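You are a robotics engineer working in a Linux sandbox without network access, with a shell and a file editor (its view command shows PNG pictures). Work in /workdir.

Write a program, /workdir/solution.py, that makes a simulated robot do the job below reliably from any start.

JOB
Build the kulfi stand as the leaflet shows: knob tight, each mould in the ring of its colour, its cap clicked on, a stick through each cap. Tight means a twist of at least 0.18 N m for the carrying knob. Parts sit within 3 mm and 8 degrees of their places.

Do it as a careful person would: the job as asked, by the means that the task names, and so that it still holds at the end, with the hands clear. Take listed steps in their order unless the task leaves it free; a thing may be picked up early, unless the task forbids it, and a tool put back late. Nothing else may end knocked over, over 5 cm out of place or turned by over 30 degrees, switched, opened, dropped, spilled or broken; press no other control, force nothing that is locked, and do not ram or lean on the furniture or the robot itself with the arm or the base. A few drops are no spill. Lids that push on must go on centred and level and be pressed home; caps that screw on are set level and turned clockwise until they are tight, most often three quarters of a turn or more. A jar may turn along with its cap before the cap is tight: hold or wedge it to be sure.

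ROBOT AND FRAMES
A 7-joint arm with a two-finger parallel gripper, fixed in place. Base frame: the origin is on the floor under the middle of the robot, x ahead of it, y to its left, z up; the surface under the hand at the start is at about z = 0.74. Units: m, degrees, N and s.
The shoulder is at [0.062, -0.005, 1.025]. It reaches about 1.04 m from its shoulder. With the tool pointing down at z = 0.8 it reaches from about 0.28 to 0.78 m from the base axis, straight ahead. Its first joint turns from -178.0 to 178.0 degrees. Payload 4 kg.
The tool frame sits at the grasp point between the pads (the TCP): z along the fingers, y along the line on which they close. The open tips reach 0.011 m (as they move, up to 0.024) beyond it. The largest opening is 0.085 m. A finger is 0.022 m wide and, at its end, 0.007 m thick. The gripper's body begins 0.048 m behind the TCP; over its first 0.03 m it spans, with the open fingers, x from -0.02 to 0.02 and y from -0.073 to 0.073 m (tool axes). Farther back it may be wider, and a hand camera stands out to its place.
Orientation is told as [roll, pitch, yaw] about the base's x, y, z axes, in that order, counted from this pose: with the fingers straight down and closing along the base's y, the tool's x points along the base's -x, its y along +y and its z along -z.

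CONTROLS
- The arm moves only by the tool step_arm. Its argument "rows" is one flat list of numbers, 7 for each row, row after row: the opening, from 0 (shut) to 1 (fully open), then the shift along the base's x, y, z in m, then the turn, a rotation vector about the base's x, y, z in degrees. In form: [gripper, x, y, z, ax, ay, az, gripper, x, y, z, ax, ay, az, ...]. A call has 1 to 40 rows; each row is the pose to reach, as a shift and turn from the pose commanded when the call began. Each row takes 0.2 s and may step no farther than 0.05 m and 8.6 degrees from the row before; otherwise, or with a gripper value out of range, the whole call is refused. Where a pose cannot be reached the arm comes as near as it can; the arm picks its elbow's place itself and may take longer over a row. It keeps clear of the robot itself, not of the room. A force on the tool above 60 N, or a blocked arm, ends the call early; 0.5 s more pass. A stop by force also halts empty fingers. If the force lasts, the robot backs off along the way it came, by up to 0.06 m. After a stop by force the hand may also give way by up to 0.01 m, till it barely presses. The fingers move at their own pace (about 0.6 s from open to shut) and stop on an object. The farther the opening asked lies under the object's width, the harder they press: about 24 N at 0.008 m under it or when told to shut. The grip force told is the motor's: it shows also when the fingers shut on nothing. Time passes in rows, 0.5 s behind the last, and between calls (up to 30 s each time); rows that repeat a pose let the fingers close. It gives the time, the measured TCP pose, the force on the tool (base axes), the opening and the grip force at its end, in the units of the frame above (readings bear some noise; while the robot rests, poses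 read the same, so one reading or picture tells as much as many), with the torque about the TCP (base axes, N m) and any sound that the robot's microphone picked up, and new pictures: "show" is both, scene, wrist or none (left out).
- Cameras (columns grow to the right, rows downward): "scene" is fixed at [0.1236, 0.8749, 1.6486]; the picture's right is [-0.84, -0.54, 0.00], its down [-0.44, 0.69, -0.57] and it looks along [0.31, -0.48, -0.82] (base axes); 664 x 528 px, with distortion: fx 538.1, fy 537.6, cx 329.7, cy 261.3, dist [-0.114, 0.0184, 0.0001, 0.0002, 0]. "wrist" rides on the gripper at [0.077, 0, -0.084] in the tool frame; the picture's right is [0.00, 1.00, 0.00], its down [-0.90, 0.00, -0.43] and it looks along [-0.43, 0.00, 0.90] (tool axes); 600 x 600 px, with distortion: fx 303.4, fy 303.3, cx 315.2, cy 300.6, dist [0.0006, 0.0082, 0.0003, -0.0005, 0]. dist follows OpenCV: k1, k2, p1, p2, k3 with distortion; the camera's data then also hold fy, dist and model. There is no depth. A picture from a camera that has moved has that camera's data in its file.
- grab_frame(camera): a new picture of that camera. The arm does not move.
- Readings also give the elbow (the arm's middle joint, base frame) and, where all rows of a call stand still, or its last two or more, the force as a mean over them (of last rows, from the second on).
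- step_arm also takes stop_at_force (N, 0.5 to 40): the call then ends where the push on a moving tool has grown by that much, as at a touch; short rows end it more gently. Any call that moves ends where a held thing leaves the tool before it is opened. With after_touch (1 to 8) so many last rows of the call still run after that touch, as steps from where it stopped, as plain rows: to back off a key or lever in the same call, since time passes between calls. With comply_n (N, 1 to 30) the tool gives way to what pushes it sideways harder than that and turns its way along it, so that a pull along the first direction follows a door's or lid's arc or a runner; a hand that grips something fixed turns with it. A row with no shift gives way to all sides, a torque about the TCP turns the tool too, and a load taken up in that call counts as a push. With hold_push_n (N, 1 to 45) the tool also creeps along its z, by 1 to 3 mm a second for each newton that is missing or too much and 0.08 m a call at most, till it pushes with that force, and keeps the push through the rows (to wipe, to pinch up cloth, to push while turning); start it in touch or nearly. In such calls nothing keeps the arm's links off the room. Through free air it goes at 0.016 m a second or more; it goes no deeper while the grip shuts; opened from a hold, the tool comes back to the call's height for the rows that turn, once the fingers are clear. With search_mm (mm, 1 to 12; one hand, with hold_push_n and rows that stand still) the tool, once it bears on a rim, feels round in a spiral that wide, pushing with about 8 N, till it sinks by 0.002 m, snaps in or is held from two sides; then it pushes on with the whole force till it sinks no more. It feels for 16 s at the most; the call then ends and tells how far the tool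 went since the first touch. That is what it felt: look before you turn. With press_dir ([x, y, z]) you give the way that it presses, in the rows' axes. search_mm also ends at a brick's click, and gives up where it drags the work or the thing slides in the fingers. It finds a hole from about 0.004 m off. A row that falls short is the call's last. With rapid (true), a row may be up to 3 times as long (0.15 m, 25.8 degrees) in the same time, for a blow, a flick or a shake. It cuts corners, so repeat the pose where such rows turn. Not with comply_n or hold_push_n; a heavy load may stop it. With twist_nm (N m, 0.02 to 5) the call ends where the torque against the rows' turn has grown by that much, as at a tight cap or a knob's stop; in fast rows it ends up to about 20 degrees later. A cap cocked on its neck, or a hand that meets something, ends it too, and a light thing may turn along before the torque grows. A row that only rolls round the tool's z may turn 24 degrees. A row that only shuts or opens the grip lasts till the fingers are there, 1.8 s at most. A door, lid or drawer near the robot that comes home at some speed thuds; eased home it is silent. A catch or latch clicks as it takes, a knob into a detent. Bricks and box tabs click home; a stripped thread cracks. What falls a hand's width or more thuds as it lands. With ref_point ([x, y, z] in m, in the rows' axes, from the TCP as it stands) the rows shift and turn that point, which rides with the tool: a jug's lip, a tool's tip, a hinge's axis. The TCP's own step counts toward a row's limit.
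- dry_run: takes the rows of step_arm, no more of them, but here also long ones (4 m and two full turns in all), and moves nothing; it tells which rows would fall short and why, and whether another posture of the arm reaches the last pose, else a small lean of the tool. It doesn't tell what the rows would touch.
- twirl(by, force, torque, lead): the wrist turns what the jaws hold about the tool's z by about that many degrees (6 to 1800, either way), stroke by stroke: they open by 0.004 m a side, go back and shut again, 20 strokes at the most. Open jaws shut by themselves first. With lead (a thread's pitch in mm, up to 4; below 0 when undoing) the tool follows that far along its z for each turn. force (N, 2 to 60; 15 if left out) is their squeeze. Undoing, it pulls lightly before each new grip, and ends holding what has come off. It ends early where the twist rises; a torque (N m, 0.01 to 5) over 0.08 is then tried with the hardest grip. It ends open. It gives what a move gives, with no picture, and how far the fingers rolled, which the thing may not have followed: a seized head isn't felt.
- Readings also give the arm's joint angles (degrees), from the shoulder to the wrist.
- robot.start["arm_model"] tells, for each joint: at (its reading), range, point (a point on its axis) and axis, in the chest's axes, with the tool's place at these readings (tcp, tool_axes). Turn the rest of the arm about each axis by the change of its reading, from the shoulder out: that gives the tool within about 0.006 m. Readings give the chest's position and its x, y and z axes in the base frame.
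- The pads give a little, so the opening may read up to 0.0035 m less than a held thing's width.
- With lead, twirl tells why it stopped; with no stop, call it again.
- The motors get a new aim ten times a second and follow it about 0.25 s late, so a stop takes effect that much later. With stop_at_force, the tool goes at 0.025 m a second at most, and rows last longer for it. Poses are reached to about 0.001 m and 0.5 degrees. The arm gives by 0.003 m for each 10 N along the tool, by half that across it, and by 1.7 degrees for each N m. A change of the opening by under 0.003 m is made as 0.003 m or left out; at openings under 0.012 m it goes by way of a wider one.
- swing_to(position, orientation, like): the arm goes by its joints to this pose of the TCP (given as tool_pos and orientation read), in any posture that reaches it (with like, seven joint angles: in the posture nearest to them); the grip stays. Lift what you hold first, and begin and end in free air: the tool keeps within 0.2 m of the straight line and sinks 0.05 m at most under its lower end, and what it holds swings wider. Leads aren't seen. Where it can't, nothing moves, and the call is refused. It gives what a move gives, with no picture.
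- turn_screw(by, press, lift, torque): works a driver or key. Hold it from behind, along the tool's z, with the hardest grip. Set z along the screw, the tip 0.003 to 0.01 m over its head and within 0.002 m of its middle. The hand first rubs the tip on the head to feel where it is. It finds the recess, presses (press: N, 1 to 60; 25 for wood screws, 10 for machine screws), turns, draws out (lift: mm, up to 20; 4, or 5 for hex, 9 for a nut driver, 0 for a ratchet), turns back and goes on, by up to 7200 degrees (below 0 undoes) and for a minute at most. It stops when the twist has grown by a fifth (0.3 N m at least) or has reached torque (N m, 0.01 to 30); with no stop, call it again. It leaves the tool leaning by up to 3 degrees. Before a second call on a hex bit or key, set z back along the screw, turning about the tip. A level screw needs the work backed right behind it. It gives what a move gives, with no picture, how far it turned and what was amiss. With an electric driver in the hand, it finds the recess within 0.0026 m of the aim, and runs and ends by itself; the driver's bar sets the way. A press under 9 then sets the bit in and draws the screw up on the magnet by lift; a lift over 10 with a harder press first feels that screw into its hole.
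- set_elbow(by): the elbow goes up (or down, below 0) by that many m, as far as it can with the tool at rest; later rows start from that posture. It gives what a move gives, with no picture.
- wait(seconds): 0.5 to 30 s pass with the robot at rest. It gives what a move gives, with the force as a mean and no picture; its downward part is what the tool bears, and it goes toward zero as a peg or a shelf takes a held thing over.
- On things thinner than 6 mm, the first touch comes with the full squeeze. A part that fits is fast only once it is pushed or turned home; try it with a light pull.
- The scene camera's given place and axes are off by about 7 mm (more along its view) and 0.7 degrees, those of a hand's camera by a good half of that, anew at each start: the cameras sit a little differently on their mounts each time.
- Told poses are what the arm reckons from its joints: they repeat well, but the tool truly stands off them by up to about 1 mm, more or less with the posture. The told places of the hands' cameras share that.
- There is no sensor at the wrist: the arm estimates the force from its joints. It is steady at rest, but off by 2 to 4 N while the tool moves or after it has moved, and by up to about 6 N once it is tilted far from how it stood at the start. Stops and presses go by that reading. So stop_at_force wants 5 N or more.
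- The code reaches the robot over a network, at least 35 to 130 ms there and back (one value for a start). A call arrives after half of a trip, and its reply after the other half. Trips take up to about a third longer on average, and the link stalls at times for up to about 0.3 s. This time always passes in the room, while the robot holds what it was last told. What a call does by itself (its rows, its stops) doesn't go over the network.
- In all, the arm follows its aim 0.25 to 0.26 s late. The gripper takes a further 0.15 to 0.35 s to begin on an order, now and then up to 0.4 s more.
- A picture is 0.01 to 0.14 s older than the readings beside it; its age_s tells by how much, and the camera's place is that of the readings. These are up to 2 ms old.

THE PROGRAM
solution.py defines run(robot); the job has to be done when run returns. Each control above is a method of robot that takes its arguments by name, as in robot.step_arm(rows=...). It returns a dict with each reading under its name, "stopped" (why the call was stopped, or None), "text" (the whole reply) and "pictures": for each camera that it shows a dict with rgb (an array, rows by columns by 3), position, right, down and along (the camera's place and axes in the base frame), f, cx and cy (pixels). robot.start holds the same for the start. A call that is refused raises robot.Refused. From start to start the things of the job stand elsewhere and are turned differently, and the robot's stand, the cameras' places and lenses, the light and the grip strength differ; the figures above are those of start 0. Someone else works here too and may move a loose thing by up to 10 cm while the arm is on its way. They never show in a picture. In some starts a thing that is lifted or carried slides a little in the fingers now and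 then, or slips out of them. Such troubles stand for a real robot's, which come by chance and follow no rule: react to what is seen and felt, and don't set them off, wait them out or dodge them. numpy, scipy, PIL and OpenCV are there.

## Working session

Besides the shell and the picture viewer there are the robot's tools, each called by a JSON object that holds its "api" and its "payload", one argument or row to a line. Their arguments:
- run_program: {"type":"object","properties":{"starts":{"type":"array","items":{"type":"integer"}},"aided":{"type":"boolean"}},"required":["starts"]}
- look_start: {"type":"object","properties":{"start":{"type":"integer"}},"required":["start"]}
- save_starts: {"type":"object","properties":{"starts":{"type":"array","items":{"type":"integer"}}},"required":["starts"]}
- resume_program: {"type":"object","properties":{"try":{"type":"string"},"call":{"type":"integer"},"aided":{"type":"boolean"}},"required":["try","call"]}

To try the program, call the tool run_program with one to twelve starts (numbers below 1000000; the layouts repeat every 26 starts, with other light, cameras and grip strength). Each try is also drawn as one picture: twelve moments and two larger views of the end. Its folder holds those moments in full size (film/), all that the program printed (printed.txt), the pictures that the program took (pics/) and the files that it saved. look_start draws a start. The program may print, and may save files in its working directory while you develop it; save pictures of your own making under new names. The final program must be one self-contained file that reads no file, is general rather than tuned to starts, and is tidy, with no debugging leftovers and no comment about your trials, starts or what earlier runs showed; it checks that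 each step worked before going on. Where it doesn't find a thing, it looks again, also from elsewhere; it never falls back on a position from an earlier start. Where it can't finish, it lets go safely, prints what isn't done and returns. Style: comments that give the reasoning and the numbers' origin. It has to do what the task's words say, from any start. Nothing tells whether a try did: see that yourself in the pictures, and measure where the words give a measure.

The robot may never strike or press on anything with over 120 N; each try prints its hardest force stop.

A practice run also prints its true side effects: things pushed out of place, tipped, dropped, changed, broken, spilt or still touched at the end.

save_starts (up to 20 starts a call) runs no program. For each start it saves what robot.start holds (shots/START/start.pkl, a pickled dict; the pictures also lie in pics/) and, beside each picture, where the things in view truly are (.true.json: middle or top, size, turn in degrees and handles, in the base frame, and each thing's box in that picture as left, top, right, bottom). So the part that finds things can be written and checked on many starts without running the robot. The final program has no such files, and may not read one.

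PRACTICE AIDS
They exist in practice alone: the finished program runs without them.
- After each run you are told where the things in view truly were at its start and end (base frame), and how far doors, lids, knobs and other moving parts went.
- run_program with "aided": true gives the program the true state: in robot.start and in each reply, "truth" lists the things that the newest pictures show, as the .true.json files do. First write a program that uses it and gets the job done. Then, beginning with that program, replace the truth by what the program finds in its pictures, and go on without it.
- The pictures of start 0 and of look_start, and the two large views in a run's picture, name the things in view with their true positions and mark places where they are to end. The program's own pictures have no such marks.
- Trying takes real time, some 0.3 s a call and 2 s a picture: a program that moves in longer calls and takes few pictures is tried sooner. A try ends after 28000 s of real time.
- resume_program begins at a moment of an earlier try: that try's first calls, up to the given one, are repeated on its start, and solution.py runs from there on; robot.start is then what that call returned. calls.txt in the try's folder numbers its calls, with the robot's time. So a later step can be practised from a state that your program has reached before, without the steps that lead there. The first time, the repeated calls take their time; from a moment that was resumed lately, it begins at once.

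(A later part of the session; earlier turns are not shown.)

{"api": "resume_program", "payload": {
  "try": "024_start52",
  "call": 488,
  "aided": true
}}

```text
start 52: the program ran to its end; ended at 1377 s after 123 calls; force stops 0; side effects: none; picture: runs/027_start52/film.png
truly, at the start (base frame, m): kulfi stand middle [0.628, 0.313, 0.806], turned -90.0 degrees; drip dish middle [0.705, 0.505, 0.759], turned -90.0 degrees; holder plate middle [0.493, 0.656, 0.765], turned -154.0 degrees; spacer tube middle [0.57, 0.181, 0.771], turned -17.0 degrees; red mould middle [0.715, 0.017, 0.786], turned -90.0 degrees; bamboo stick middle [0.53, 0.157, 0.812], turned -90.0 degrees; yellow mould middle [0.501, 0.008, 0.786], turned -6.0 degrees; bamboo stick middle [0.53, 0.122, 0.812], turned -90.0 degrees; green mould middle [0.814, 0.052, 0.776], turned -56.0 degrees; bamboo stick middle [0.53, 0.087, 0.812], turned -90.0 degrees; blue mould middle [0.715, 0.087, 0.786], turned -90.0 degrees; bamboo stick middle [0.53, 0.052, 0.812], turned -90.0 degrees; carrying knob middle [0.483, 0.138, 0.766], turned -63.0 degrees; red mould cap middle [0.641, 0.161, 0.76], turned -94.0 degrees; yellow mould cap middle [0.802, -0.099, 0.75], turned -114.0 degrees; green mould cap middle [0.63, 0.087, 0.76], turned -90.0 degrees
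truly, at the end (base frame, m): kulfi stand middle [0.628, 0.313, 0.806], turned -90.0 degrees; drip dish middle [0.628, 0.313, 0.759], turned 1.0 degrees; holder plate middle [0.628, 0.312, 0.807], turned -89.0 degrees; spacer tube middle [0.628, 0.313, 0.838], turned -27.0 degrees; red mould middle [0.591, 0.348, 0.79], turned -146.0 degrees; bamboo stick middle [0.664, 0.276, 0.82], turned -69.0 degrees; yellow mould middle [0.592, 0.275, 0.79], turned -6.0 degrees; bamboo stick middle [0.591, 0.347, 0.82], turned -130.0 degrees; green mould middle [0.664, 0.277, 0.79], turned 38.0 degrees; bamboo stick middle [0.664, 0.349, 0.82], turned -139.0 degrees; blue mould middle [0.663, 0.349, 0.79], turned -74.0 degrees; bamboo stick middle [0.592, 0.275, 0.821], turned -63.0 degrees; carrying knob middle [0.628, 0.313, 0.876], turned -54.0 degrees; red mould cap middle [0.591, 0.348, 0.827], turned 151.0 degrees; yellow mould cap middle [0.592, 0.275, 0.827], turned -69.0 degrees; green mould cap middle [0.664, 0.277, 0.827], turned -121.0 degrees
The kulfi stand is built.
```

```bash
cd /workdir && cut -c1-170 runs/027_start52/log.txt | head -70
```

```text
1099.7 == stick for the green cap final cost inf  call 0
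1099.7    SETBACK there was no way to grip the stick for the green cap F [-1.2 -0.3 -1.8]
1099.7    around stick for the green cap F [-1.2 -0.3 -1.8]
1115.4 find stick for the green cap [0.43 0.7  1.   4.  ] [611. 212. 741.] err [ 0.1  0.  -1.6] tilt 90.0/90 pic 4
1115.4    grounded stick for the green cap 1.24 F [-0.6 -1.4 -2.4]
1115.4 == stick for the green cap final cost inf  call 9
1140.9    close pic 5 [ 0.1  0.5 -0.8  0.   0.   0.5] sup 0.69/0.67 seen 1.0 err [ 0.1  0.5 -1.1] tilt 90.0/90 0.98
1142.9    close pic 6 [ 0.2 -0.3  0.9  0.   0.   0. ] sup 0.69/0.69 seen 1.9 err [ 0.3  0.2 -0.2] tilt 90.0/90 0.98
1145.2    call 14 stopped in row 6: FORCE
1145.2    at grasp [ 0.67 -0.1  -0.46] F [ 0.3 -0.2 -0.7]
1151.4    z 28.4 F [ 3.  -1.1  5.3] T [ 0.42  0.04 -0.07] w 0.0 drawn [-89.51   9.41   0.  ] [ 2.31 -0.71  5.04]
1152.9    call 16 stopped in row 2: the held thing left the tool
1153.8    SETBACK there was no way to grip the stick for the green cap F [-1.  -1.4 -1.4]
1153.8    around stick for the green cap F [-1.  -1.4 -1.4]
1170.3 find stick for the green cap [0.4  0.74 0.99 3.66] [554. 226. 742.] err [-0.3 -0.9 -1.5] tilt 90.0/90 pic 10
1170.3    grounded stick for the green cap 1.15 F [-1.2 -1.9 -1.7]
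1170.3 == stick for the green cap REST cost 7.7 slant 82 w 5/19 tcp [-24.   0. 110.] call 27
1185.6    close pic 11 [ 0.3  0.2 -0.3  0.   0.   0.3] sup 0.67/0.77 seen 0.9 err [ 0.  -0.7 -0.6] tilt 90.0/90 0.98
1187.7    close pic 12 [ 0.1 -0.  -0.1  0.   0.   0.2] sup 0.69/0.69 seen 1.9 err [ 0.2 -0.7 -0.7] tilt 90.0/90 0.96
1189.5    at grasp [-0.6   0.33 -0.12] F [-0.6 -0.8 -1.6]
1191.1    call 33 stopped in row 5: FORCE
1193.2    closed 5.2 36.2 F [-1.  -0.5  2.3]
1202.7    held pic 13 [0. 0. 0. 0. 0. 0.] sup 0.58/0.58 seen 0.5 err [-0.4 -0.9 -0. ] tilt 90.8/90
1206.4    call 41 stopped in row 11: FORCE
1206.4    lowered -4.0 [ 0.75  0.01 -0.6 ] F [-1.9 -0.7  0.2]
1208.9 == stick for the green cap final cost 3.9 slant 45 w 5/19 tcp [-22.   0. 120.] call 43
1213.5    close pic 14 [ 1.2 -1.  -0.3  0.   0.  -0.2] sup 0.80/0.82 seen 1.0 err [ 0.1 -1.  -0.6] tilt 90.0/90 0.93
1215.5    close pic 15 [-0.1  0.   0.   0.   0.  -0.1] sup 0.84/0.84 seen 2.0 err [-0.1 -1.  -0.6] tilt 90.0/90 0.98
1217.3    at grasp [-0.74 -0.24  0.65] F [-1.6 -0.2 -1.2]
1218.8    call 50 stopped in row 5: FORCE
1221.3    closed 5.6 36.6 F [-1.4  1.5  0.1]
1223.8    call 53 stopped in row 5: the held thing left the tool
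1224.5    SETBACK the stick for the green cap is not in the fingers F [-1.7  0.4 -2. ]
1228.0    around stick for the green cap F [-2.9 -0.7 -2.9]
1246.5 find stick for the green cap [0.5  0.84 1.   4.  ] [429. 304. 741.] err [-0.7 -0.3 -2.2] tilt 90.0/90 pic 19
1246.5    grounded stick for the green cap 1.7 F [-1.  -1.7 -2.6]
1246.5 == stick for the red cap final cost 0.4 slant 0 w 5/19 tcp [  0.   0. 120.] call 67
1256.3    close pic 20 [ 0.1  0.3 -0.   0.1  0.2  0. ] sup 0.84/0.83 seen 0.8 err [-0.1 -0.1  0.7] tilt 0.2/0 0.98
1258.4    close pic 21 [ 0.1 -0.1 -0.7 -0.1 -0.2  0. ] sup 0.87/0.85 seen 1.5 err [-0.  -0.2 -0. ] tilt 0.1/0 0.99
1261.4    at grasp [-0.    0.03 -0.21] F [-0.5 -0.6  0.4]
1262.7    closed 5.6 35.8 F [-0.5 -0.5  0.6]
1270.6    held pic 22 [0. 0. 0. 0. 0. 0.] sup 0.81/0.81 seen 0.6 err [-0.  -0.6 -0.4] tilt 0.4/0
1270.6    stand pic 22 [-0.2 -0.1  0.2  0.   0.  -0.1] sup 0.53/0.53 seen 8.0 err [-0.3 -1.   0.2] tilt 0.0/0
1270.6    carrier pic 22 [ 0.4 -0.9 -0.2 -1.9 -2.4  0. ] sup 0.74/0.51 seen 0.9 err [ 1.4 -1.8 -0.2] tilt 3.1/0
1273.6    held pic 23 [0. 0. 0. 0. 0. 0.] sup 0.79/0.79 seen 0.6 err [-0.5 -0.  -1. ] tilt 0.3/1
1273.6    stand pic 23 [ 0.1 -0.   0.2  0.   0.  -0.1] sup 0.64/0.64 seen 12.9 err [-0.1 -1.1  0.2] tilt 0.0/0
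1273.6    carrier pic 23 [-0.  -0.2 -0.1 -0.3 -0.1  0. ] sup 0.75/0.75 seen 1.7 err [ 1.5 -2.1 -0.2] tilt 3.4/0
1282.4    call 81 stopped in row 34: FORCE
1282.4    lowered -5.0 [0.11 0.32 0.92] F [-0.4  0.5  0.7]
1286.7    stand pic 24 [-0.2  0.   0.   0.   0.   0.1] sup 0.72/0.72 seen 5.7 err [-0.3 -1.   0. ] tilt 0.0/0
1286.7    placed pic 24 [ 0.1 -0.4 -0.   0.1  0.5  0. ] sup 0.83/0.85 seen 0.4 err [-0.9  0.3 -0.9] tilt 0.5/0 0.8
1286.7 == stick for the yellow cap final cost 0.4 slant 0 w 5/19 tcp [  0.   0. 120.] call 84
1294.1    close pic 25 [-0.   0.1 -0.  -0.   0.3  0. ] sup 0.83/0.87 seen 0.7 err [-0.2 -0.2  0.4] tilt 0.4/0 0.98
1296.4    close pic 26 [-0.2 -0.2  0.2 -0.1  0.3  0. ] sup 0.87/0.91 seen 1.5 err [-0.4 -0.4  0.7] tilt 0.7/0 0.99
1299.3    at grasp [ 0.43 -0.34 -0.4 ] F [-0.6 -0.4 -0.9]
1300.6    closed 5.6 36.1 F [-0.8 -0.1 -0.8]
1308.5    held pic 27 [0. 0. 0. 0. 0. 0.] sup 0.86/0.86 seen 0.6 err [-0.4 -0.5 -0.2] tilt 0.3/1
1308.5    stand pic 27 [ 0.1 -0.1  0.1  0.   0.   0.2] sup 0.58/0.58 seen 7.7 err [-0.2 -1.1  0.1] tilt 0.0/0
1308.5    carrier pic 27 [-0.1  0.1 -0.   0.4 -0.4  0. ] sup 0.49/0.49 seen 1.5 err [-0.2 -0.5 -0.1] tilt 0.7/0
1311.5    held pic 28 [0. 0. 0. 0. 0. 0.] sup 0.85/0.85 seen 0.6 err [ 0.3 -0.7  0.3] tilt 0.3/0
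1311.5    stand pic 28 [ 0.1  0.2 -0.1  0.   0.   0. ] sup 0.65/0.65 seen 13.5 err [-0.2 -0.9 -0.1] tilt 0.0/0
1311.5    carrier pic 28 [ 0.1  0.1 -0.   0.3 -0.3  0. ] sup 0.58/0.57 seen 2.1 err [ 0.1 -0.2 -0.1] tilt 1.2/0
1320.4    call 98 stopped in row 34: FORCE
1320.4    lowered -5.0 [ 0.74 -0.03  1.47] F [-1.4 -1.6 -0.8]
1324.3    stand pic 29 [-0.   0.1  0.2  0.   0.  -0. ] sup 0.72/0.72 seen 6.0 err [-0.2 -0.9  0.2] tilt 0.0/0
1324.3    placed pic 29 [ 0.  -0.  -0.  -0.3 -0.2  0. ] sup 0.81/0.81 seen 0.4 err [ 0.2  0.4 -1.8] tilt 0.3/1 0.3
1324.3 == stick for the green cap final cost 5.4 slant 52 w 5/19 tcp [-23.   0. 118.] call 101
1332.3    close pic 30 [ 0.6  0.8 -0.5  0.   0.   0.1] sup 0.85/0.86 seen 1.0 err [ 0.   0.6 -1. ] tilt 90.0/90 0.98
1334.3    close pic 31 [ 0.2 -1.1  0.2  0.   0.   0. ] sup 0.81/0.82 seen 2.0 err [ 0.3 -0.6 -0.8] tilt 90.0/90 0.99
1336.1    at grasp [-0.77 -0.56  0.39] F [-0.7 -1.2  2.2]
```

```bash
cd /workdir && cp -r src bak/c10 && cat src/90_build.py
```

```text
# ---------------------------------------------------------------- handling a part

TOUCH = 7.0  # N; the force reading is off by up to 4 N while the arm moves
NUDGE = 12.0  # N; gets a part past the rubbing of a close fit
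SQUEEZE = 10 * MM  # the opening asked lies this far under a part's width; the full force comes at 8 mm


class Handler(Scout):
    """Picks parts up, keeps track of them in the fingers and sets them down."""

    def __init__(self, robot):
        super().__init__(robot)
        self.grip_width = None
        self.gripped = None  # the held part's pose when it was taken, or when it was last seen to have slid
        self.taken_at = None  # the tool's pose then

    def approach(self, part, tool, opening):
        """Takes two close looks on the way to a pose at the part, the last with the fingertips just above it.

        Returns that pose as it has to be after these looks, and how far above it the tool stands.
        """
        scene, views, relative = self.scene, [], inverse(part.pose) @ tool
        tips = apply(tool, hand_at(opening).corners[:2])[..., 2].min()
        clear = min(apply(part.pose, part.shape.surface)[:, 2].max() - tips + 5 * MM, 45 * MM)
        for height in (clear + 55 * MM, clear):
            target = self.kin.drawn_in(shifted(part.pose @ relative, height * Z))
            if views:
                self.arm.line(target, 0.02)
            else:
                self.travel(target, opening)
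            views.append(self.look())
            scene.close_fit(part, views)
            scene.confirm(self.view)
            if any(place is not None for place in scene.lost.values()):
                raise Setback("something has been moved")
        self.planner.note_attempt(part.pose @ relative, opening)
        return part.pose @ relative, clear

    def draw_out(self, part, tool, shift):
        """Bears on the part with the shut fingertips and draws it along: they hold it better than the table does."""
        arm = self.arm
        target, _ = self.approach(part, tool, SHUT)
        arm.line(shifted(target, -3 * MM * Z), 1.5 * MM, stop_at_force=TOUCH)
        log('at grasp', part, target)
        if arm.tool[2, 3] < target[2, 3] + 2 * MM:  # a board or the stand's foot is 4.6 mm higher than a lying stick
            pressed = shifted(arm.tool, -8 * arm.GIVE * Z)
            arm.through([pressed, pressed, shifted(pressed, shift)], 4 * MM, stop_at_force=25)
            log('text', 'drawn', shift / MM, (arm.tool - arm.aim)[:3, 3] / MM)
        arm.ease()
        arm.rise(15 * MM)

    def take(self, part, move):
        arm, scene = self.arm, self.scene
        target, clear = self.approach(part, move.start @ move.tool, move.opening)
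        if gap(target, move.start @ move.tool)[1] > 2 and Room(scene, [part]).of_hand(shifted(target, 2 * MM * Z), move.opening) < 0:
            raise Setback(f"the {part.name} lies otherwise than the grip was planned for")
        arm.through([shifted(target, height * Z) for height in (clear, 4 * MM, 2 * MM, 0)], 4 * MM, stop_at_force=TOUCH)
        log('at grasp', part, target)
        if gap(arm.tool, target)[0] > 3.5 * MM:
            arm.rise(clear)
            scene.lose(part)
            raise Setback(f"the fingers met something on the way to the {part.name}")
        if part.shape is STICK and part.tilt > 80:
            # The tips have to get below its middle, 2.7 mm up. The camera is not good enough for that: feel for the floor.
            arm.line(shifted(target, -5 * MM * Z), 1 * MM, stop_at_force=TOUCH)
            arm.line(shifted(arm.tool, -0.5 * MM * Z))
        self.held = part.at(inverse(arm.tool) @ target @ inverse(move.tool))
        self.gripped, self.grip_width, self.taken_at, part.pose = self.held.pose, move.width, arm.tool, None
        self.squeeze()
        log('closed', part)

    def lift(self, part):
        arm, start = self.arm, self.arm.aim
        most = self.scene.headroom(*self.carried(start)) / 2
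        way = [self.kin.drawn_in(shifted(start, min(height * MM, most) * Z)) for height in (2, 6, 14, 26, 40)]
        if not arm.through(way, stop_at_force=10) and not arm.line(way[-1], stop_at_force=10):  # the stand weighs 13 N
            arm.line(start, stop_at_force=TOUCH)
            self.let_go(part)
            self.scene.lose(part)
            raise Setback(f"the {part.name} is caught")
        self.check_grip()
        self.planner.note_success()

    def squeeze(self):
        self.arm.grip(self.grip_width - SQUEEZE)
        self.check_grip()

    def holding(self):
        """The opening reads up to 3.5 mm less than a held part's width."""
        return self.held is not None and -3.9 * MM < self.arm.width - self.grip_width < 4 * MM

    def check_grip(self):
        if not self.holding():
            raise Setback(f"the {self.held.name} is not in the fingers")

    def sight_held(self):
        """Measures where the part sits in the fingers. It can slide and swivel on the pads, but not leave their plane."""
        view = self.look()
        self.check_grip()
        part = self.held.at(view.tool @ self.gripped)
        axes = part.pose[:3, :3] @ turn(Z, heading(part.pose[:3, :3].T @ view.tool[:3, 1]) - 90)
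        spin = {DISH: 0.3, PLATE: 2}.get(part.shape, 0)  # the pads square the dish's boss
        pivot = apply(view.tool, (6 if part.shape is STICK else 15) * MM * Z)  # where the pads bear
        how = {"axes": axes, "pivot": pivot}
        if part.shape is STICK and 38 < signed_angle(-Z, self.gripped[:3, 2], -Y) < 75:
            part.pose = stick_in_gap(part, view)
            log('held', Fit(part, [view], (0, 0, 0, 0, 0, 0)))
        elif part.shape is STICK:
            for _ in range(2):  # slide and swivel each shift the other's reading a little
                part = Fit(part, [view], (0, 0.5, 0, 0.7, 0, 0), **how).part
                part.pose = shifted(part.pose, stick_slide(part, view) * part.pose[:3, 2])
                part.pose = turned_about(part.pose, pivot, turn(view.tool[:3, 1], stick_swivel(part, view, pivot)))
            log('held', Fit(part, [view], (0, 0, 0, 0, 0, 0)))
        else:
            fit = track(part, [view], (1, 0.5, 0.4, 0.7, 1.5, spin), (3, 0.5, 4.5, 0.7, 7, 2 * spin), **how)
            if fit.support < 0.4 and not part.shape.keyed:  # a touch can swivel a round part far
                swung = max((Fit(part.at(turned_about(part.pose, pivot, turn(view.tool[:3, 1], angle))), [view],
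                                 (3, 0.5, 3, 0.7, 7, 0), wide=True, **how) for angle in range(-100, 101, 20)),
                            key=lambda other: other.support * (other.seen > 0.3))
                fit = swung if swung.support > max(fit.support + 0.2, 0.5) else fit
            log('held', fit)
            part = fit.part
        self.held.pose = inverse(view.tool) @ part.pose
        distance, angle = gap(self.held.pose, self.gripped)
        if distance > 5 * MM or angle > 5:
            self.gripped = self.held.pose
        view.hidden_by = [part]
        return view

    def recheck_held(self):
        """The same on the way to a goal. After a slide the hand needs another pose, and maybe another side, there."""
        before, view = self.gripped, self.sight_held()
        if self.gripped is not before:
            raise Setback(f"the {self.held.name} has slid in the fingers")
        return view

    def lower(self, goal, stop, slow, force=TOUCH):
        """Lowers the tool to stop above goal, slowly round the heights in slow. Returns the height that it got to."""
        heights = [self.arm.aim[2, 3] - goal[2, 3]]
        while heights[-1] > stop:  # a stop comes 0.25 s late: at 1 mm a row that adds 4 N
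            step = np.clip(np.abs(heights[-1] - np.array(slow)).min() - 3 * MM, 1 * MM, 5 * MM)
            heights.append(max(heights[-1] - step, stop))
        self.arm.through([shifted(goal, height * Z) for height in heights], 5 * MM, stop_at_force=force)
        log('lowered', stop / MM, (self.arm.tool[:3, 3] - goal[:3, 3]) / MM)
        self.check_grip()
        return self.arm.tool[2, 3] - goal[2, 3]

    def let_go(self, part):
        """Opens, and draws the fingertips up past the part's top."""
        arm = self.arm
        arm.ease()
        part.pose, self.held = arm.tool @ self.held.pose, None
        arm.grip(self.grip_width + LET_GO)
        tips = apply(arm.tool, hand_at(self.grip_width).corners[:2])[..., 2].min()
        arm.rise(apply(part.pose, part.shape.surface)[:, 2].max() - tips + 25 * MM)

    def put_down(self, part):
        """Sets the held part on free table or, failing that, where it came from."""
        rests = self.planner.rests(self.held.at(self.taken_at @ self.held.pose))
        goal = self.planner.best_goal(self.held, self.grip_width, rests, REST_RISE)
        if goal is None:
            goal = self.taken_at @ self.held.pose
        self.travel(shifted(goal @ inverse(self.held.pose), REST_RISE * Z))
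        self.recheck_held()
        target = goal @ inverse(self.held.pose)
        self.arm.line(shifted(target, 15 * MM * Z))
        tipping = part.shape is CAP and 10 < part.at(goal).tilt < 90
        self.lower(target, 0 if tipping else -4 * MM, [0])
        self.let_go(part)
        part.pose = goal
        if tipping:
            self.scene.lose(part)


# ---------------------------------------------------------------- the job

TIGHT = 0.18  # N m, as the job asks
TRIES = 10  # for each part
PITCH = 1.25 * MM  # of the post's thread, M8
ENTERED = 2.3 * MM  # how far the knob or a cap has to be past its gate before it is turned or pressed


class Builder(Handler):

    def __init__(self, robot):
        super().__init__(robot)
        self.fastened = set()  # what has been pushed, pressed or screwed home
        self.goes = 0  # how often the held part may still be offered to its seat in this grip

    def vantage(self, hover, carrier):
        """A pose near the hover from which the held part hides little of its carrier."""
        back = -unit((hover[:3, :3] @ (self.mount.true[:3, 3] - self.held.middle)) * [1, 1, 0])
        room, sights = Room(self.scene), []
        for offset in (0, 0.03, 0.06, 0.09, 0.11):
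            view = copy.copy(self.view)
            tool = self.kin.drawn_in(shifted(hover, 22 * MM * Z + offset * back))
            view.told, view.width, view.maps = tool @ self.mount.told, self.grip_width, {}
            view.masked, view.hidden_by = [], self.carried(tool)
            edges = apply(carrier.pose, carrier.shape.edges(apply(inverse(carrier.pose), view.eye))[0])
            if offset == 0 or min(room.of_hand(tool, self.grip_width), room.of_part(self.held.shape, tool @ self.held.pose)) > 0.01:
                sights.append((offset - min(in_sight(view, edges).mean(), 0.55), tool))
        return min(sights, key=cost_of)[1]

    def insert(self, part, spin):
        """Lines the held part up over its carrier and lowers it past each gate in turn."""
        arm, scene, views, bias = self.arm, self.scene, [], np.zeros(3)

        def goal(height=0.0, twist=0):
            return shifted(seat_of(part) @ spin @ pose(axes=turn(Z, twist)) @ inverse(self.held.pose), bias + height * Z)

        def sight():
            views.append(self.recheck_held())
            scene.follow_stand(views)
            if part.shape in (CAP, STICK):
                scene.follow_mould(part.carrier if part.shape is CAP else part.carrier.carrier, views)

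        hover = part.gates[0] + HOVER
        self.travel(self.vantage(goal(hover), part.carrier))
        sight()
        self.travel(goal(hover))
        sight()
        for gate, stop in zip(part.gates, [*(part.gates[1:] + 4 * MM), -5 * MM]):
            past = {KNOB: gate - ENTERED, CAP: gate - ENTERED, STICK: 15 * MM}.get(part.shape, max(stop + 2.5 * MM, 4.5 * MM))
            for way in (0, -1, 1):
                target = goal(0, 3 * way * part.shape.keyed)
                if part.shape is STICK:  # its tip is least certain along the camera's sight
                    target = shifted(target, 2 * MM * way * cross(target[:3, 1], -Z))
                if any(self.lower(target, stop, [gate, 0], force) < past for force in (TOUCH, NUDGE)):
                    break
                if part.shape is not STICK:  # which would only swivel
                    arm.stay(3, hold_push_n=8, search_mm=4, press_dir=[0, 0, -1])
                    felt = (arm.tool - target)[:3, 3] * [1, 1, 0]
                    log('searched', felt / MM, (arm.tool - target)[2, 3] / MM)
                    arm.ease()
                    if self.lower(shifted(target, felt), stop, [gate, 0]) < past:
                        bias += felt
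                        break
                arm.rise(goal(gate + 5 * MM)[2, 3] - arm.aim[2, 3])
                views.clear()
                sight()
            else:
                self.goes -= 2
                raise Setback(f"the {part.name} does not go in")

    def tighten(self, part):
        """Screws the knob down in strokes about the post, which the hand may lean against. Returns whether it is tight.

        The torque reading wanders by 0.15 N m while the arm moves, so a stop by it proves nothing. What counts is its
        drop as the fingers open after a stroke: under 0.1 N m for a loose knob, and scattered by 0.1 N m for a firm one.
        The pads slip, or the stand turns along, before the thread comes to harm.
        """
        arm, room, start = self.arm, Room(self.scene), self.arm.tool
        axis = apply(start, self.held.middle * [1, 0, 1])
        way_down = max((start @ self.held.pose - seat_of(part))[2, 3], 0)

        def tool_at(angle, turned, push=0.0):
            sunk = min(turned / 360 * PITCH, way_down) + push * arm.GIVE
            return shifted(turned_about(start, axis, turn(Z, angle)), -sunk * Z)

        def free(angle):
            return (self.kin.margin(tool_at(angle, 0)) > -3
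                    and room.of_hand(tool_at(angle, np.inf), self.grip_width + LET_GO) > 3 * MM)

        end, begin = ([0, *itertools.takewhile(free, range(step, 41 * step, step))][-1] for step in (-8, 8))
        angle, turned, twists = 0, 0, []
        while begin - end >= 32 and turned < 360 * (way_down / PITCH + 3) and len(twists) < 10:
            if angle - end < (8 if twists else 32):
                arm.grip(self.grip_width + LET_GO)
                arm.through([tool_at(back, turned) for back in range(angle, begin + 1, 8)], swing=8.2)
                angle = begin
            self.squeeze()
            if not twists:  # while it is loose, as far as the wrist goes
                stroke = range(angle, end, -8)
                arm.through([tool_at(on, turned + angle - on, 2) for on in stroke], swing=8.2, twist_nm=0.2)
                reached = min(stroke, key=lambda on: gap(tool_at(on, 0), arm.tool)[1])
                angle, turned = reached, turned + angle - reached
            # A slow last bit; the push holds the stand against turning along.
            arm.through([tool_at(on, turned, 4) for on in (angle, angle - 8, angle - 8)], swing=3)
            angle, turned, wound = angle - 8, turned + 8, arm.torque[2]
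            arm.grip(self.grip_width + LET_GO)
            twists.append(wound - arm.torque[2])
            log('text', 'stroke', turned, angle, round(twists[-1], 2))
            arm.line(tool_at(angle, turned))
            if np.mean(twists) < 0.1:
                twists.clear()
            if len(twists) >= 4 and np.mean(twists[-4:]) > TIGHT + 0.05:
                return True
        return len(twists) >= 8 and np.mean(twists[2:]) > TIGHT

    def press(self, clicks):
        """Presses a cap down, 4 N harder each time, until there is one more click. Returns whether it is home.

        A push fit takes 45 N at most, so one that bears more in silence had clicked before, or is seen to sit askew.
        """
        arm, start = self.arm, self.arm.tool
        for _ in range(16):
            if arm.clicks > clicks or arm.force[2] > 48:
                break
            drift = (arm.tool - start)[:3, 3] * [1, 1, 0]  # the loaded arm yields outwards, which would tip the mould
            if not arm.line(shifted(arm.aim, -4 * arm.GIVE * Z - drift), 1.5 * MM):
                break
        log('text', 'pressed', (self.arm.tool - self.arm.aim)[:3, 3] / MM)
        return arm.clicks > clicks or arm.force[2] > 48

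    def advance(self, part):
        """Brings the part one move nearer to being in its place."""
        scene, planner, clicks = self.scene, self.planner, self.arm.clicks
        if self.held is None:
            move, final = planner.next_move(part)
            log('move', part, move, final)
            stray = not (part.shape.keyed or stands_in_holder(part) or is_set_on(part))
            way_out = move.cost > HOPELESS and stray and part in scene.checked and planner.way_out(part)
            if way_out:
                self.draw_out(part, *way_out)
            if way_out or move is NO_MOVE:
                scene.lose(part)
                raise Setback(f"there was no way to grip the {part.name}")
            started = part.shape in (KNOB, CAP) and is_set_on(part)  # lifting it might lift what it is on
            self.take(part, move)
            if started:
                self.finish(part, np.eye(4), clicks)
                return
            self.lift(part)
            self.goes = 5 * final
        else:
            self.sight_held()
        self.goes -= 1
        seat = None
        if self.goes >= 0 and part.carrier in scene.built:
            seat = planner.best_goal(self.held, self.grip_width, planner.seats(part), part.gates[0] + HOVER)
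        if seat is None:
            self.put_down(part)
            return
        spin = inverse(seat_of(part)) @ seat
        self.insert(part, spin)
        self.finish(part, spin, clicks)

    def finish(self, part, spin, clicks):
        """Fastens a part that has been set on, lets it go and looks at it."""
        scene = self.scene
        if part.shape is KNOB and self.tighten(part) or part.shape is CAP and self.press(clicks):
            self.fastened.add(part)
        self.let_go(part)
        part.pose = seat_of(part) @ spin
        views = [self.look()]
        scene.follow_stand(views, [part])
        if part.shape is CAP and part in self.fastened:  # the press has also squared the mould in its ring
            part.carrier.pose = seat_of(part.carrier)
            part.pose = seat_of(part)
            scene.follow_mould(part.carrier, views, [part])
        scene.check_placed(part, views)

    def in_place(self, part):
        return (part.pose is not None and part.carrier in self.scene.built and off_seat(part) < 3 * MM and part.tilt < 8
                and (part in self.fastened or part.shape not in (KNOB, CAP)))

    def recover(self, part):
        """After a setback: a part that is no longer gripped as planned is let go, and counts as lost."""
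        if self.held is not None:
            self.arm.grip(self.grip_width - SQUEEZE)
            if not self.holding():
                self.grip_width = max(self.grip_width, self.arm.width)
                self.let_go(part)
                self.scene.lose(part)

    def part_in_hand(self):
        return next(part for part in self.scene.parts if part.name == self.held.name)

    def next_part(self, tries, most):
        """The part in the hand, or else the leaflet's next; of a kind, the far places come first, while there is room."""
        scene = self.scene
        if self.held is not None:
            return self.part_in_hand() if tries[self.part_in_hand()] < most + 4 else None
        ready = [part for before, part in zip(scene.parts, scene.parts[1:])
                 if part not in scene.built and tries[part] < most
                 and (before if part.carrier is scene.stand else part.carrier) in scene.built]
        return max((part for part in ready if part.shape is ready[0].shape),
                   key=lambda part: self.kin.radius(seat_of(part)[:3, 3]) + 0.01 * bool(tries[part]) - tries[part] // 4,
                   default=None)

    def assemble(self, most):
        scene, tries = self.scene, collections.Counter()
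        while part := self.next_part(tries, most):
            tries[part] += 1
            try:
                self.look_around(part)
                if part in scene.lost:
                    tries[part] += 3
                elif not self.in_place(part):
                    self.advance(part)
                if self.in_place(part):
                    scene.built.append(part)
                    scene.checked.clear()
            except Setback as setback:
                log('SETBACK', str(setback))
                self.recover(part)

    def inspect(self):
        """Looks at the work from all sides, since the hand may have caught a stick on its way to the next."""
        scene = self.scene
        views = self.circle(scene.stand.middle, 0.07)[0]
        scene.follow_stand(views)
        for stick in [part for part in scene.built if part.shape is STICK]:
            scene.built.remove(stick)
            scene.follow_mould(stick.carrier.carrier, views)
            scene.check_placed(stick, views)
            if self.in_place(stick):
                scene.built.append(stick)

    def build(self):
        self.find_area()
        self.survey()
        self.look_around(self.scene.stand)
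        log('surveyed')
        self.assemble(TRIES)
        log('final look')
        self.inspect()
        self.assemble(TRIES // 2)

    def stand_back(self):
        """Sets down anything that is still held, and takes the hand away from the work."""
        if self.held is not None:
            part = self.part_in_hand()
            try:
                self.put_down(part)
            except Setback:
                self.recover(part)
            if self.held is not None:
                self.arm.rise(TABLE_Z - self.arm.aim[2, 3], 3 * MM, stop_at_force=TOUCH)
                self.let_go(part)
        self.travel(self.rest_pose())


def run(robot):
    builder = Builder(robot)
    for step in (builder.build, builder.stand_back):
        try:
            step()
        except Setback as setback:
            print(f"Stopped: {setback}.")
    undone = [part.name for part in builder.scene.parts if part not in builder.scene.built]
    print(f"Not done: {', '.join(undone)}." if undone else "The kulfi stand is built.")
```

```bash
cd /workdir && cut -c1-170 runs/027_start52/log.txt | tail -n +71 | head -30; cat src/10_base.py src/20_arm.py
```

```text
1337.6    call 107 stopped in row 5: FORCE
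1339.7    closed 5.2 36.7 F [-1.2 -1.8  2.5]
1353.2    held pic 32 [0. 0. 0. 0. 0. 0.] sup 0.37/0.37 seen 0.3 err [-0.2  0.4  1. ] tilt 0.6/1
1353.2    stand pic 32 [-0.1 -0.5 -0.2  0.   0.  -0.4] sup 0.60/0.60 seen 1.6 err [-0.3 -1.3 -0.2] tilt 0.0/0
1353.2    carrier pic 32 [ 0.1 -0.2  0.  -0.5 -0.3  0. ] sup 0.70/0.68 seen 0.6 err [-0.1 -1.3 -0. ] tilt 0.5/0
1358.1    held pic 33 [0. 0. 0. 0. 0. 0.] sup 0.39/0.39 seen 0.3 err [-0.7 -0.3  1.3] tilt 0.7/0
1358.1    stand pic 33 [ 0.1 -0.   0.1  0.   0.   0.1] sup 0.63/0.62 seen 6.4 err [-0.2 -1.4  0.1] tilt 0.0/0
1358.1    carrier pic 33 [-0.1 -0.2 -0.  -0.2 -0.2  0. ] sup 0.64/0.63 seen 0.7 err [ 0.  -1.5 -0. ] tilt 0.8/0
1366.7    call 117 stopped in row 33: FORCE
1366.7    lowered -5.0 [0.28 0.71 2.15] F [ 0.4 -1.9  1.2]
1370.5    stand pic 34 [ 0.2 -0.1  0.6  0.   0.   0.2] sup 0.73/0.73 seen 5.5 err [ 0.  -1.5  0.6] tilt 0.0/0
1370.5    placed pic 34 [-0.  -0.1 -0.   0.1  0.   0. ] sup 0.86/0.85 seen 0.4 err [-0.   0.1 -0.7] tilt 0.1/0 0.2
1376.9 END calls 122 pics 34 cpu 50
import collections
import copy
import functools
import itertools
import re

import cv2
import numpy as np
from scipy import ndimage
from scipy.spatial import KDTree
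from scipy.spatial.transform import Rotation

MM = 0.001
X, Y, Z = np.eye(3)
TABLE_Z = 0.74  # told with the job; the parts' true heights are measured
BOARD_Z = TABLE_Z + 10 * MM  # the wooden boards that the parts are laid out on


class Setback(Exception):
    """A step did not work; the caller looks again and makes a new plan."""


# ---------------------------------------------------------------- geometry
# A pose is a 4x4 matrix. Angles are in degrees.

def unit(v):
    v = np.asarray(v, float)
    return v / np.maximum(np.linalg.norm(v, axis=-1, keepdims=True), 1e-12)


def norm(v):
    return np.linalg.norm(v, axis=-1)


def wrap(angle, period=360.0):
    return (angle + period / 2) % period - period / 2


def heading(v):
    return np.degrees(np.arctan2(v[1], v[0]))


def towards(angle):
    return np.array([np.cos(np.radians(angle)), np.sin(np.radians(angle)), 0.0])


def angle_between(a, b):
    return np.degrees(np.arccos(np.clip(unit(a) @ unit(b), -1, 1)))


def cross(a, b):
    return np.array([a[1] * b[2] - a[2] * b[1], a[2] * b[0] - a[0] * b[2], a[0] * b[1] - a[1] * b[0]])


def signed_angle(a, b, axis):
    return np.degrees(np.arctan2(cross(a, b) @ axis, a @ b))


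def turn(axis, angle):
    return cv2.Rodrigues(np.radians(angle) * np.asarray(axis, float))[0]


def rotvec(matrix):
    return Rotation.from_matrix(matrix[:3, :3]).as_rotvec(degrees=True)


def pose(position=(0, 0, 0), axes=None):
    result = np.eye(4)
    result[:3, 3] = position
    if axes is not None:
        result[:3, :3] = axes
    return result


def inverse(frame):
    return np.linalg.inv(frame)


def apply(frame, points):
    return np.asarray(points, float) @ frame[:3, :3].T + frame[:3, 3]


def shifted(frame, shift):
    return pose(frame[:3, 3] + shift, frame[:3, :3])


def turned_about(frame, point, rotation):
    return pose(point + rotation @ (frame[:3, 3] - point), rotation @ frame[:3, :3])


def shortest_turn(a, b):
    """The smallest rotation that takes direction a to direction b."""
    axis = cross(a, b)
    if norm(axis) < 1e-9:
        axis = cross(a, X if abs(a[0]) < 0.9 else Y)
    return turn(unit(axis), angle_between(a, b))


def blend(a, b, share):
    between = rotvec(b[:3, :3] @ a[:3, :3].T)
    return pose(a[:3, 3] + share * (b[:3, 3] - a[:3, 3]), turn(between, share) @ a[:3, :3])


def gap(a, b):
    """Distance and angle between two poses."""
    cosine = (np.trace(a[:3, :3].T @ b[:3, :3]) - 1) / 2
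    return norm(a[:3, 3] - b[:3, 3]), np.degrees(np.arccos(np.clip(cosine, -1, 1)))


def tool_axes(camera_side, lean=0.0):
    """Fingers down, closing on a level line, with the camera towards the heading camera_side.

    A positive lean swings the fingertips towards that side, which brings the camera on top.
    """
    return turn(Z, camera_side) @ turn(Y, -lean) @ np.diag([1.0, -1.0, -1.0])


def small_pose(values):
    """A pose from a shift in mm and a rotation vector in degrees."""
    return pose(np.asarray(values[:3]) * MM, turn(values[3:], 1))
# ---------------------------------------------------------------- the arm

class Kinematics:
    """The arm with its elbow straight up (third joint at zero), which is the posture it is kept in."""

    # Well inside the joints' ranges. Near zero at the fourth the arm is stretched, and at the sixth its wrist flips.
    LOW = np.array([-170, -20, -1, 17, -125, 14, -160])
    HIGH = np.array([170, 115, 1, 138, 125, 112, 160])

    def __init__(self, start):
        model = start["arm_model"]
        points = np.array(model["point"])
        self.shoulder = np.array(start["chest position"]) + [*points[0, :2], points[1, 2]]
        self.upper = norm(points[3] - points[1])
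        self.fore = norm(points[5] - points[3])
        self.hand = norm(points[5] - model["tcp"])

    def azimuth(self, point):
        return heading(np.asarray(point)[:2] - self.shoulder[:2])

    def radius(self, point):
        return norm(np.asarray(point)[:2] - self.shoulder[:2])

    def joints(self, tool):
        """Joint angles for a tool pose; an arm that is too short comes out stretched."""
        along = tool[:3, 2]
        wrist = tool[:3, 3] - self.hand * along - self.shoulder
        cosine = (wrist @ wrist - self.upper ** 2 - self.fore ** 2) / (2 * self.upper * self.fore)
        elbow = np.arccos(np.clip(cosine, -1, 1))
        lift = (np.arctan2(np.hypot(wrist[0], wrist[1]), wrist[2])
                - np.arctan2(self.fore * np.sin(elbow), self.upper + self.fore * np.cos(elbow)))
        swing = heading(wrist)
        forearm = np.sin(lift + elbow) * towards(swing) + np.cos(lift + elbow) * Z
        hinge = unit(cross(forearm, along))
        return np.array([swing, np.degrees(lift), 0.0, np.degrees(elbow),
                         signed_angle(towards(swing + 90), hinge, -forearm), angle_between(forearm, along),
                         signed_angle(hinge, -tool[:3, 1], -along)])

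    def margin(self, tool):
        """Degrees left to the nearest joint limit; below zero the pose is not to be used."""
        q = self.joints(tool)
        return np.delete(np.minimum(q - self.LOW, self.HIGH - q), 2).min()

    def polar(self, tool):
        """A pose as azimuth, radius, height, lean (a level rotation vector) and spin about the fingers."""
        azimuth = self.azimuth(tool[:3, 3])
        axes = turn(Z, -azimuth) @ tool[:3, :3]
        lean = shortest_turn(-Z, axes[:, 2])
        last_joint = self.joints(tool)[6]
        spin = last_joint + wrap(heading(lean.T @ axes[:, 0]) - last_joint)
        return np.array([azimuth, self.radius(tool[:3, 3]), tool[2, 3], *rotvec(lean), spin])

    def from_polar(self, values):
        azimuth, radius, height, *lean, spin = values
        return pose([*(self.shoulder + radius * towards(azimuth))[:2], height],
                    turn(Z, azimuth) @ turn(lean, 1) @ tool_axes(spin))

    def drawn_in(self, tool):
        """The pose, moved level towards the shoulder as far as it takes to be in reach."""
        inwards = -towards(self.azimuth(tool[:3, 3] - self.hand * tool[:3, 2]))
        for _ in range(300):
            if self.joints(tool)[3] >= self.LOW[3] - 4:
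                break
            tool = shifted(tool, 1.5 * MM * inwards)
        return tool

    def arc(self, start, end):
        """Poses from start to end, round the shoulder, spinning the way that does not wind the wrist up."""
        a, b = self.polar(start), self.polar(end)
        count = int(np.ceil(max(gap(start, end)[0] / 0.025, np.abs(b - a).max() / 6.0, 1)))
        return [self.drawn_in(self.from_polar(a + (b - a) * i / count)) for i in range(1, count)] + [end]


class Arm:
    """Moves the tool through poses. Rows count from the pose last commanded, which is not told: aim keeps track of it."""

    FULL_OPENING = 0.085
    GIVE = 0.68 * MM  # for each newton; measured as the tool's lag behind its aim when it presses down

    def __init__(self, robot):
        self.robot = robot
        self.kin = Kinematics(robot.start)
        self.reply = robot.start
        self.opening = self.FULL_OPENING
        self.aim = self.tool
        self.clicks = 0

    @property
    def tool(self):
        axes = Rotation.from_euler("xyz", self.reply["orientation"], degrees=True).as_matrix()
        return pose(self.reply["tool_pos"], axes @ np.diag([-1.0, 1.0, -1.0]))

    @property
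    def width(self):
        return self.reply["width"]

    @property
    def force(self):
        return np.array(self.reply["force"])

    @property
    def torque(self):
        return np.array(self.reply["ft_torque"])

    def call(self, control, **arguments):
        try:
            self.reply = getattr(self.robot, control)(**arguments)
        except self.robot.Refused as refusal:
            raise Setback(f"the robot refused a move ({refusal})") from refusal
        self.clicks += bool(re.search(r"heard.*(snap|click)", self.reply["text"]))

    def follow(self, poses, **options):
        """One row for each pose. Returns whether all of them were run."""
        for first in range(0, len(poses), 40):
            batch = poses[first:first + 40]
            rows = [[min(self.opening / self.FULL_OPENING, 1.0), *(p[:3, 3] - self.aim[:3, 3]),
                     *rotvec(p[:3, :3] @ self.aim[:3, :3].T)] for p in batch]
            self.call("step_arm", rows=np.ravel(rows).tolist(), **options)
            if self.reply["stopped"] or "out of reach" in self.reply["text"]:
                self.aim = self.tool
                return False
            self.aim = shifted(self.tool, -self.GIVE * self.force[2] * Z) if "hold_push_n" in options else batch[-1]
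        return True

    def through(self, waypoints, step=0.03, swing=7.0, **options):
        """Straight lines through the waypoints, at most step metres and swing degrees a row (0.2 s)."""
        poses, last = [], self.aim
        for waypoint in waypoints:
            distance, angle = gap(last, waypoint)
            count = int(max(distance / step, angle / swing) * 0.99) + 1
            poses += [blend(last, waypoint, (i + 1) / count) for i in range(count)]
            last = waypoint
        return self.follow(poses, **options)

    def line(self, target, step=0.03, **options):
        return self.through([target], step, **options)

    def rise(self, height, step=0.01, **options):
        return self.line(self.kin.drawn_in(shifted(self.aim, height * Z)), step, **options)

    def stay(self, rows=1, **options):
        return self.follow([self.aim] * rows, **options)

    def ease(self):
        """Takes any push off, so that the hand does not spring forward when it comes free."""
        if gap(self.aim, self.tool)[0] > 1 * MM:
            self.line(self.tool, 5 * MM)

    def grip(self, opening):
        self.opening = max(opening, 0.0)
        self.stay(2)

    def swing(self, target):
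        """Goes to a pose by the joints, ending with the elbow up."""
        axes = target[:3, :3] @ np.diag([-1.0, 1.0, -1.0])
        self.call("swing_to", position=target[:3, 3].tolist(), like=self.kin.joints(target).tolist(),
                  orientation=Rotation.from_matrix(axes).as_euler("xyz", degrees=True).tolist())
        self.aim = self.tool
```

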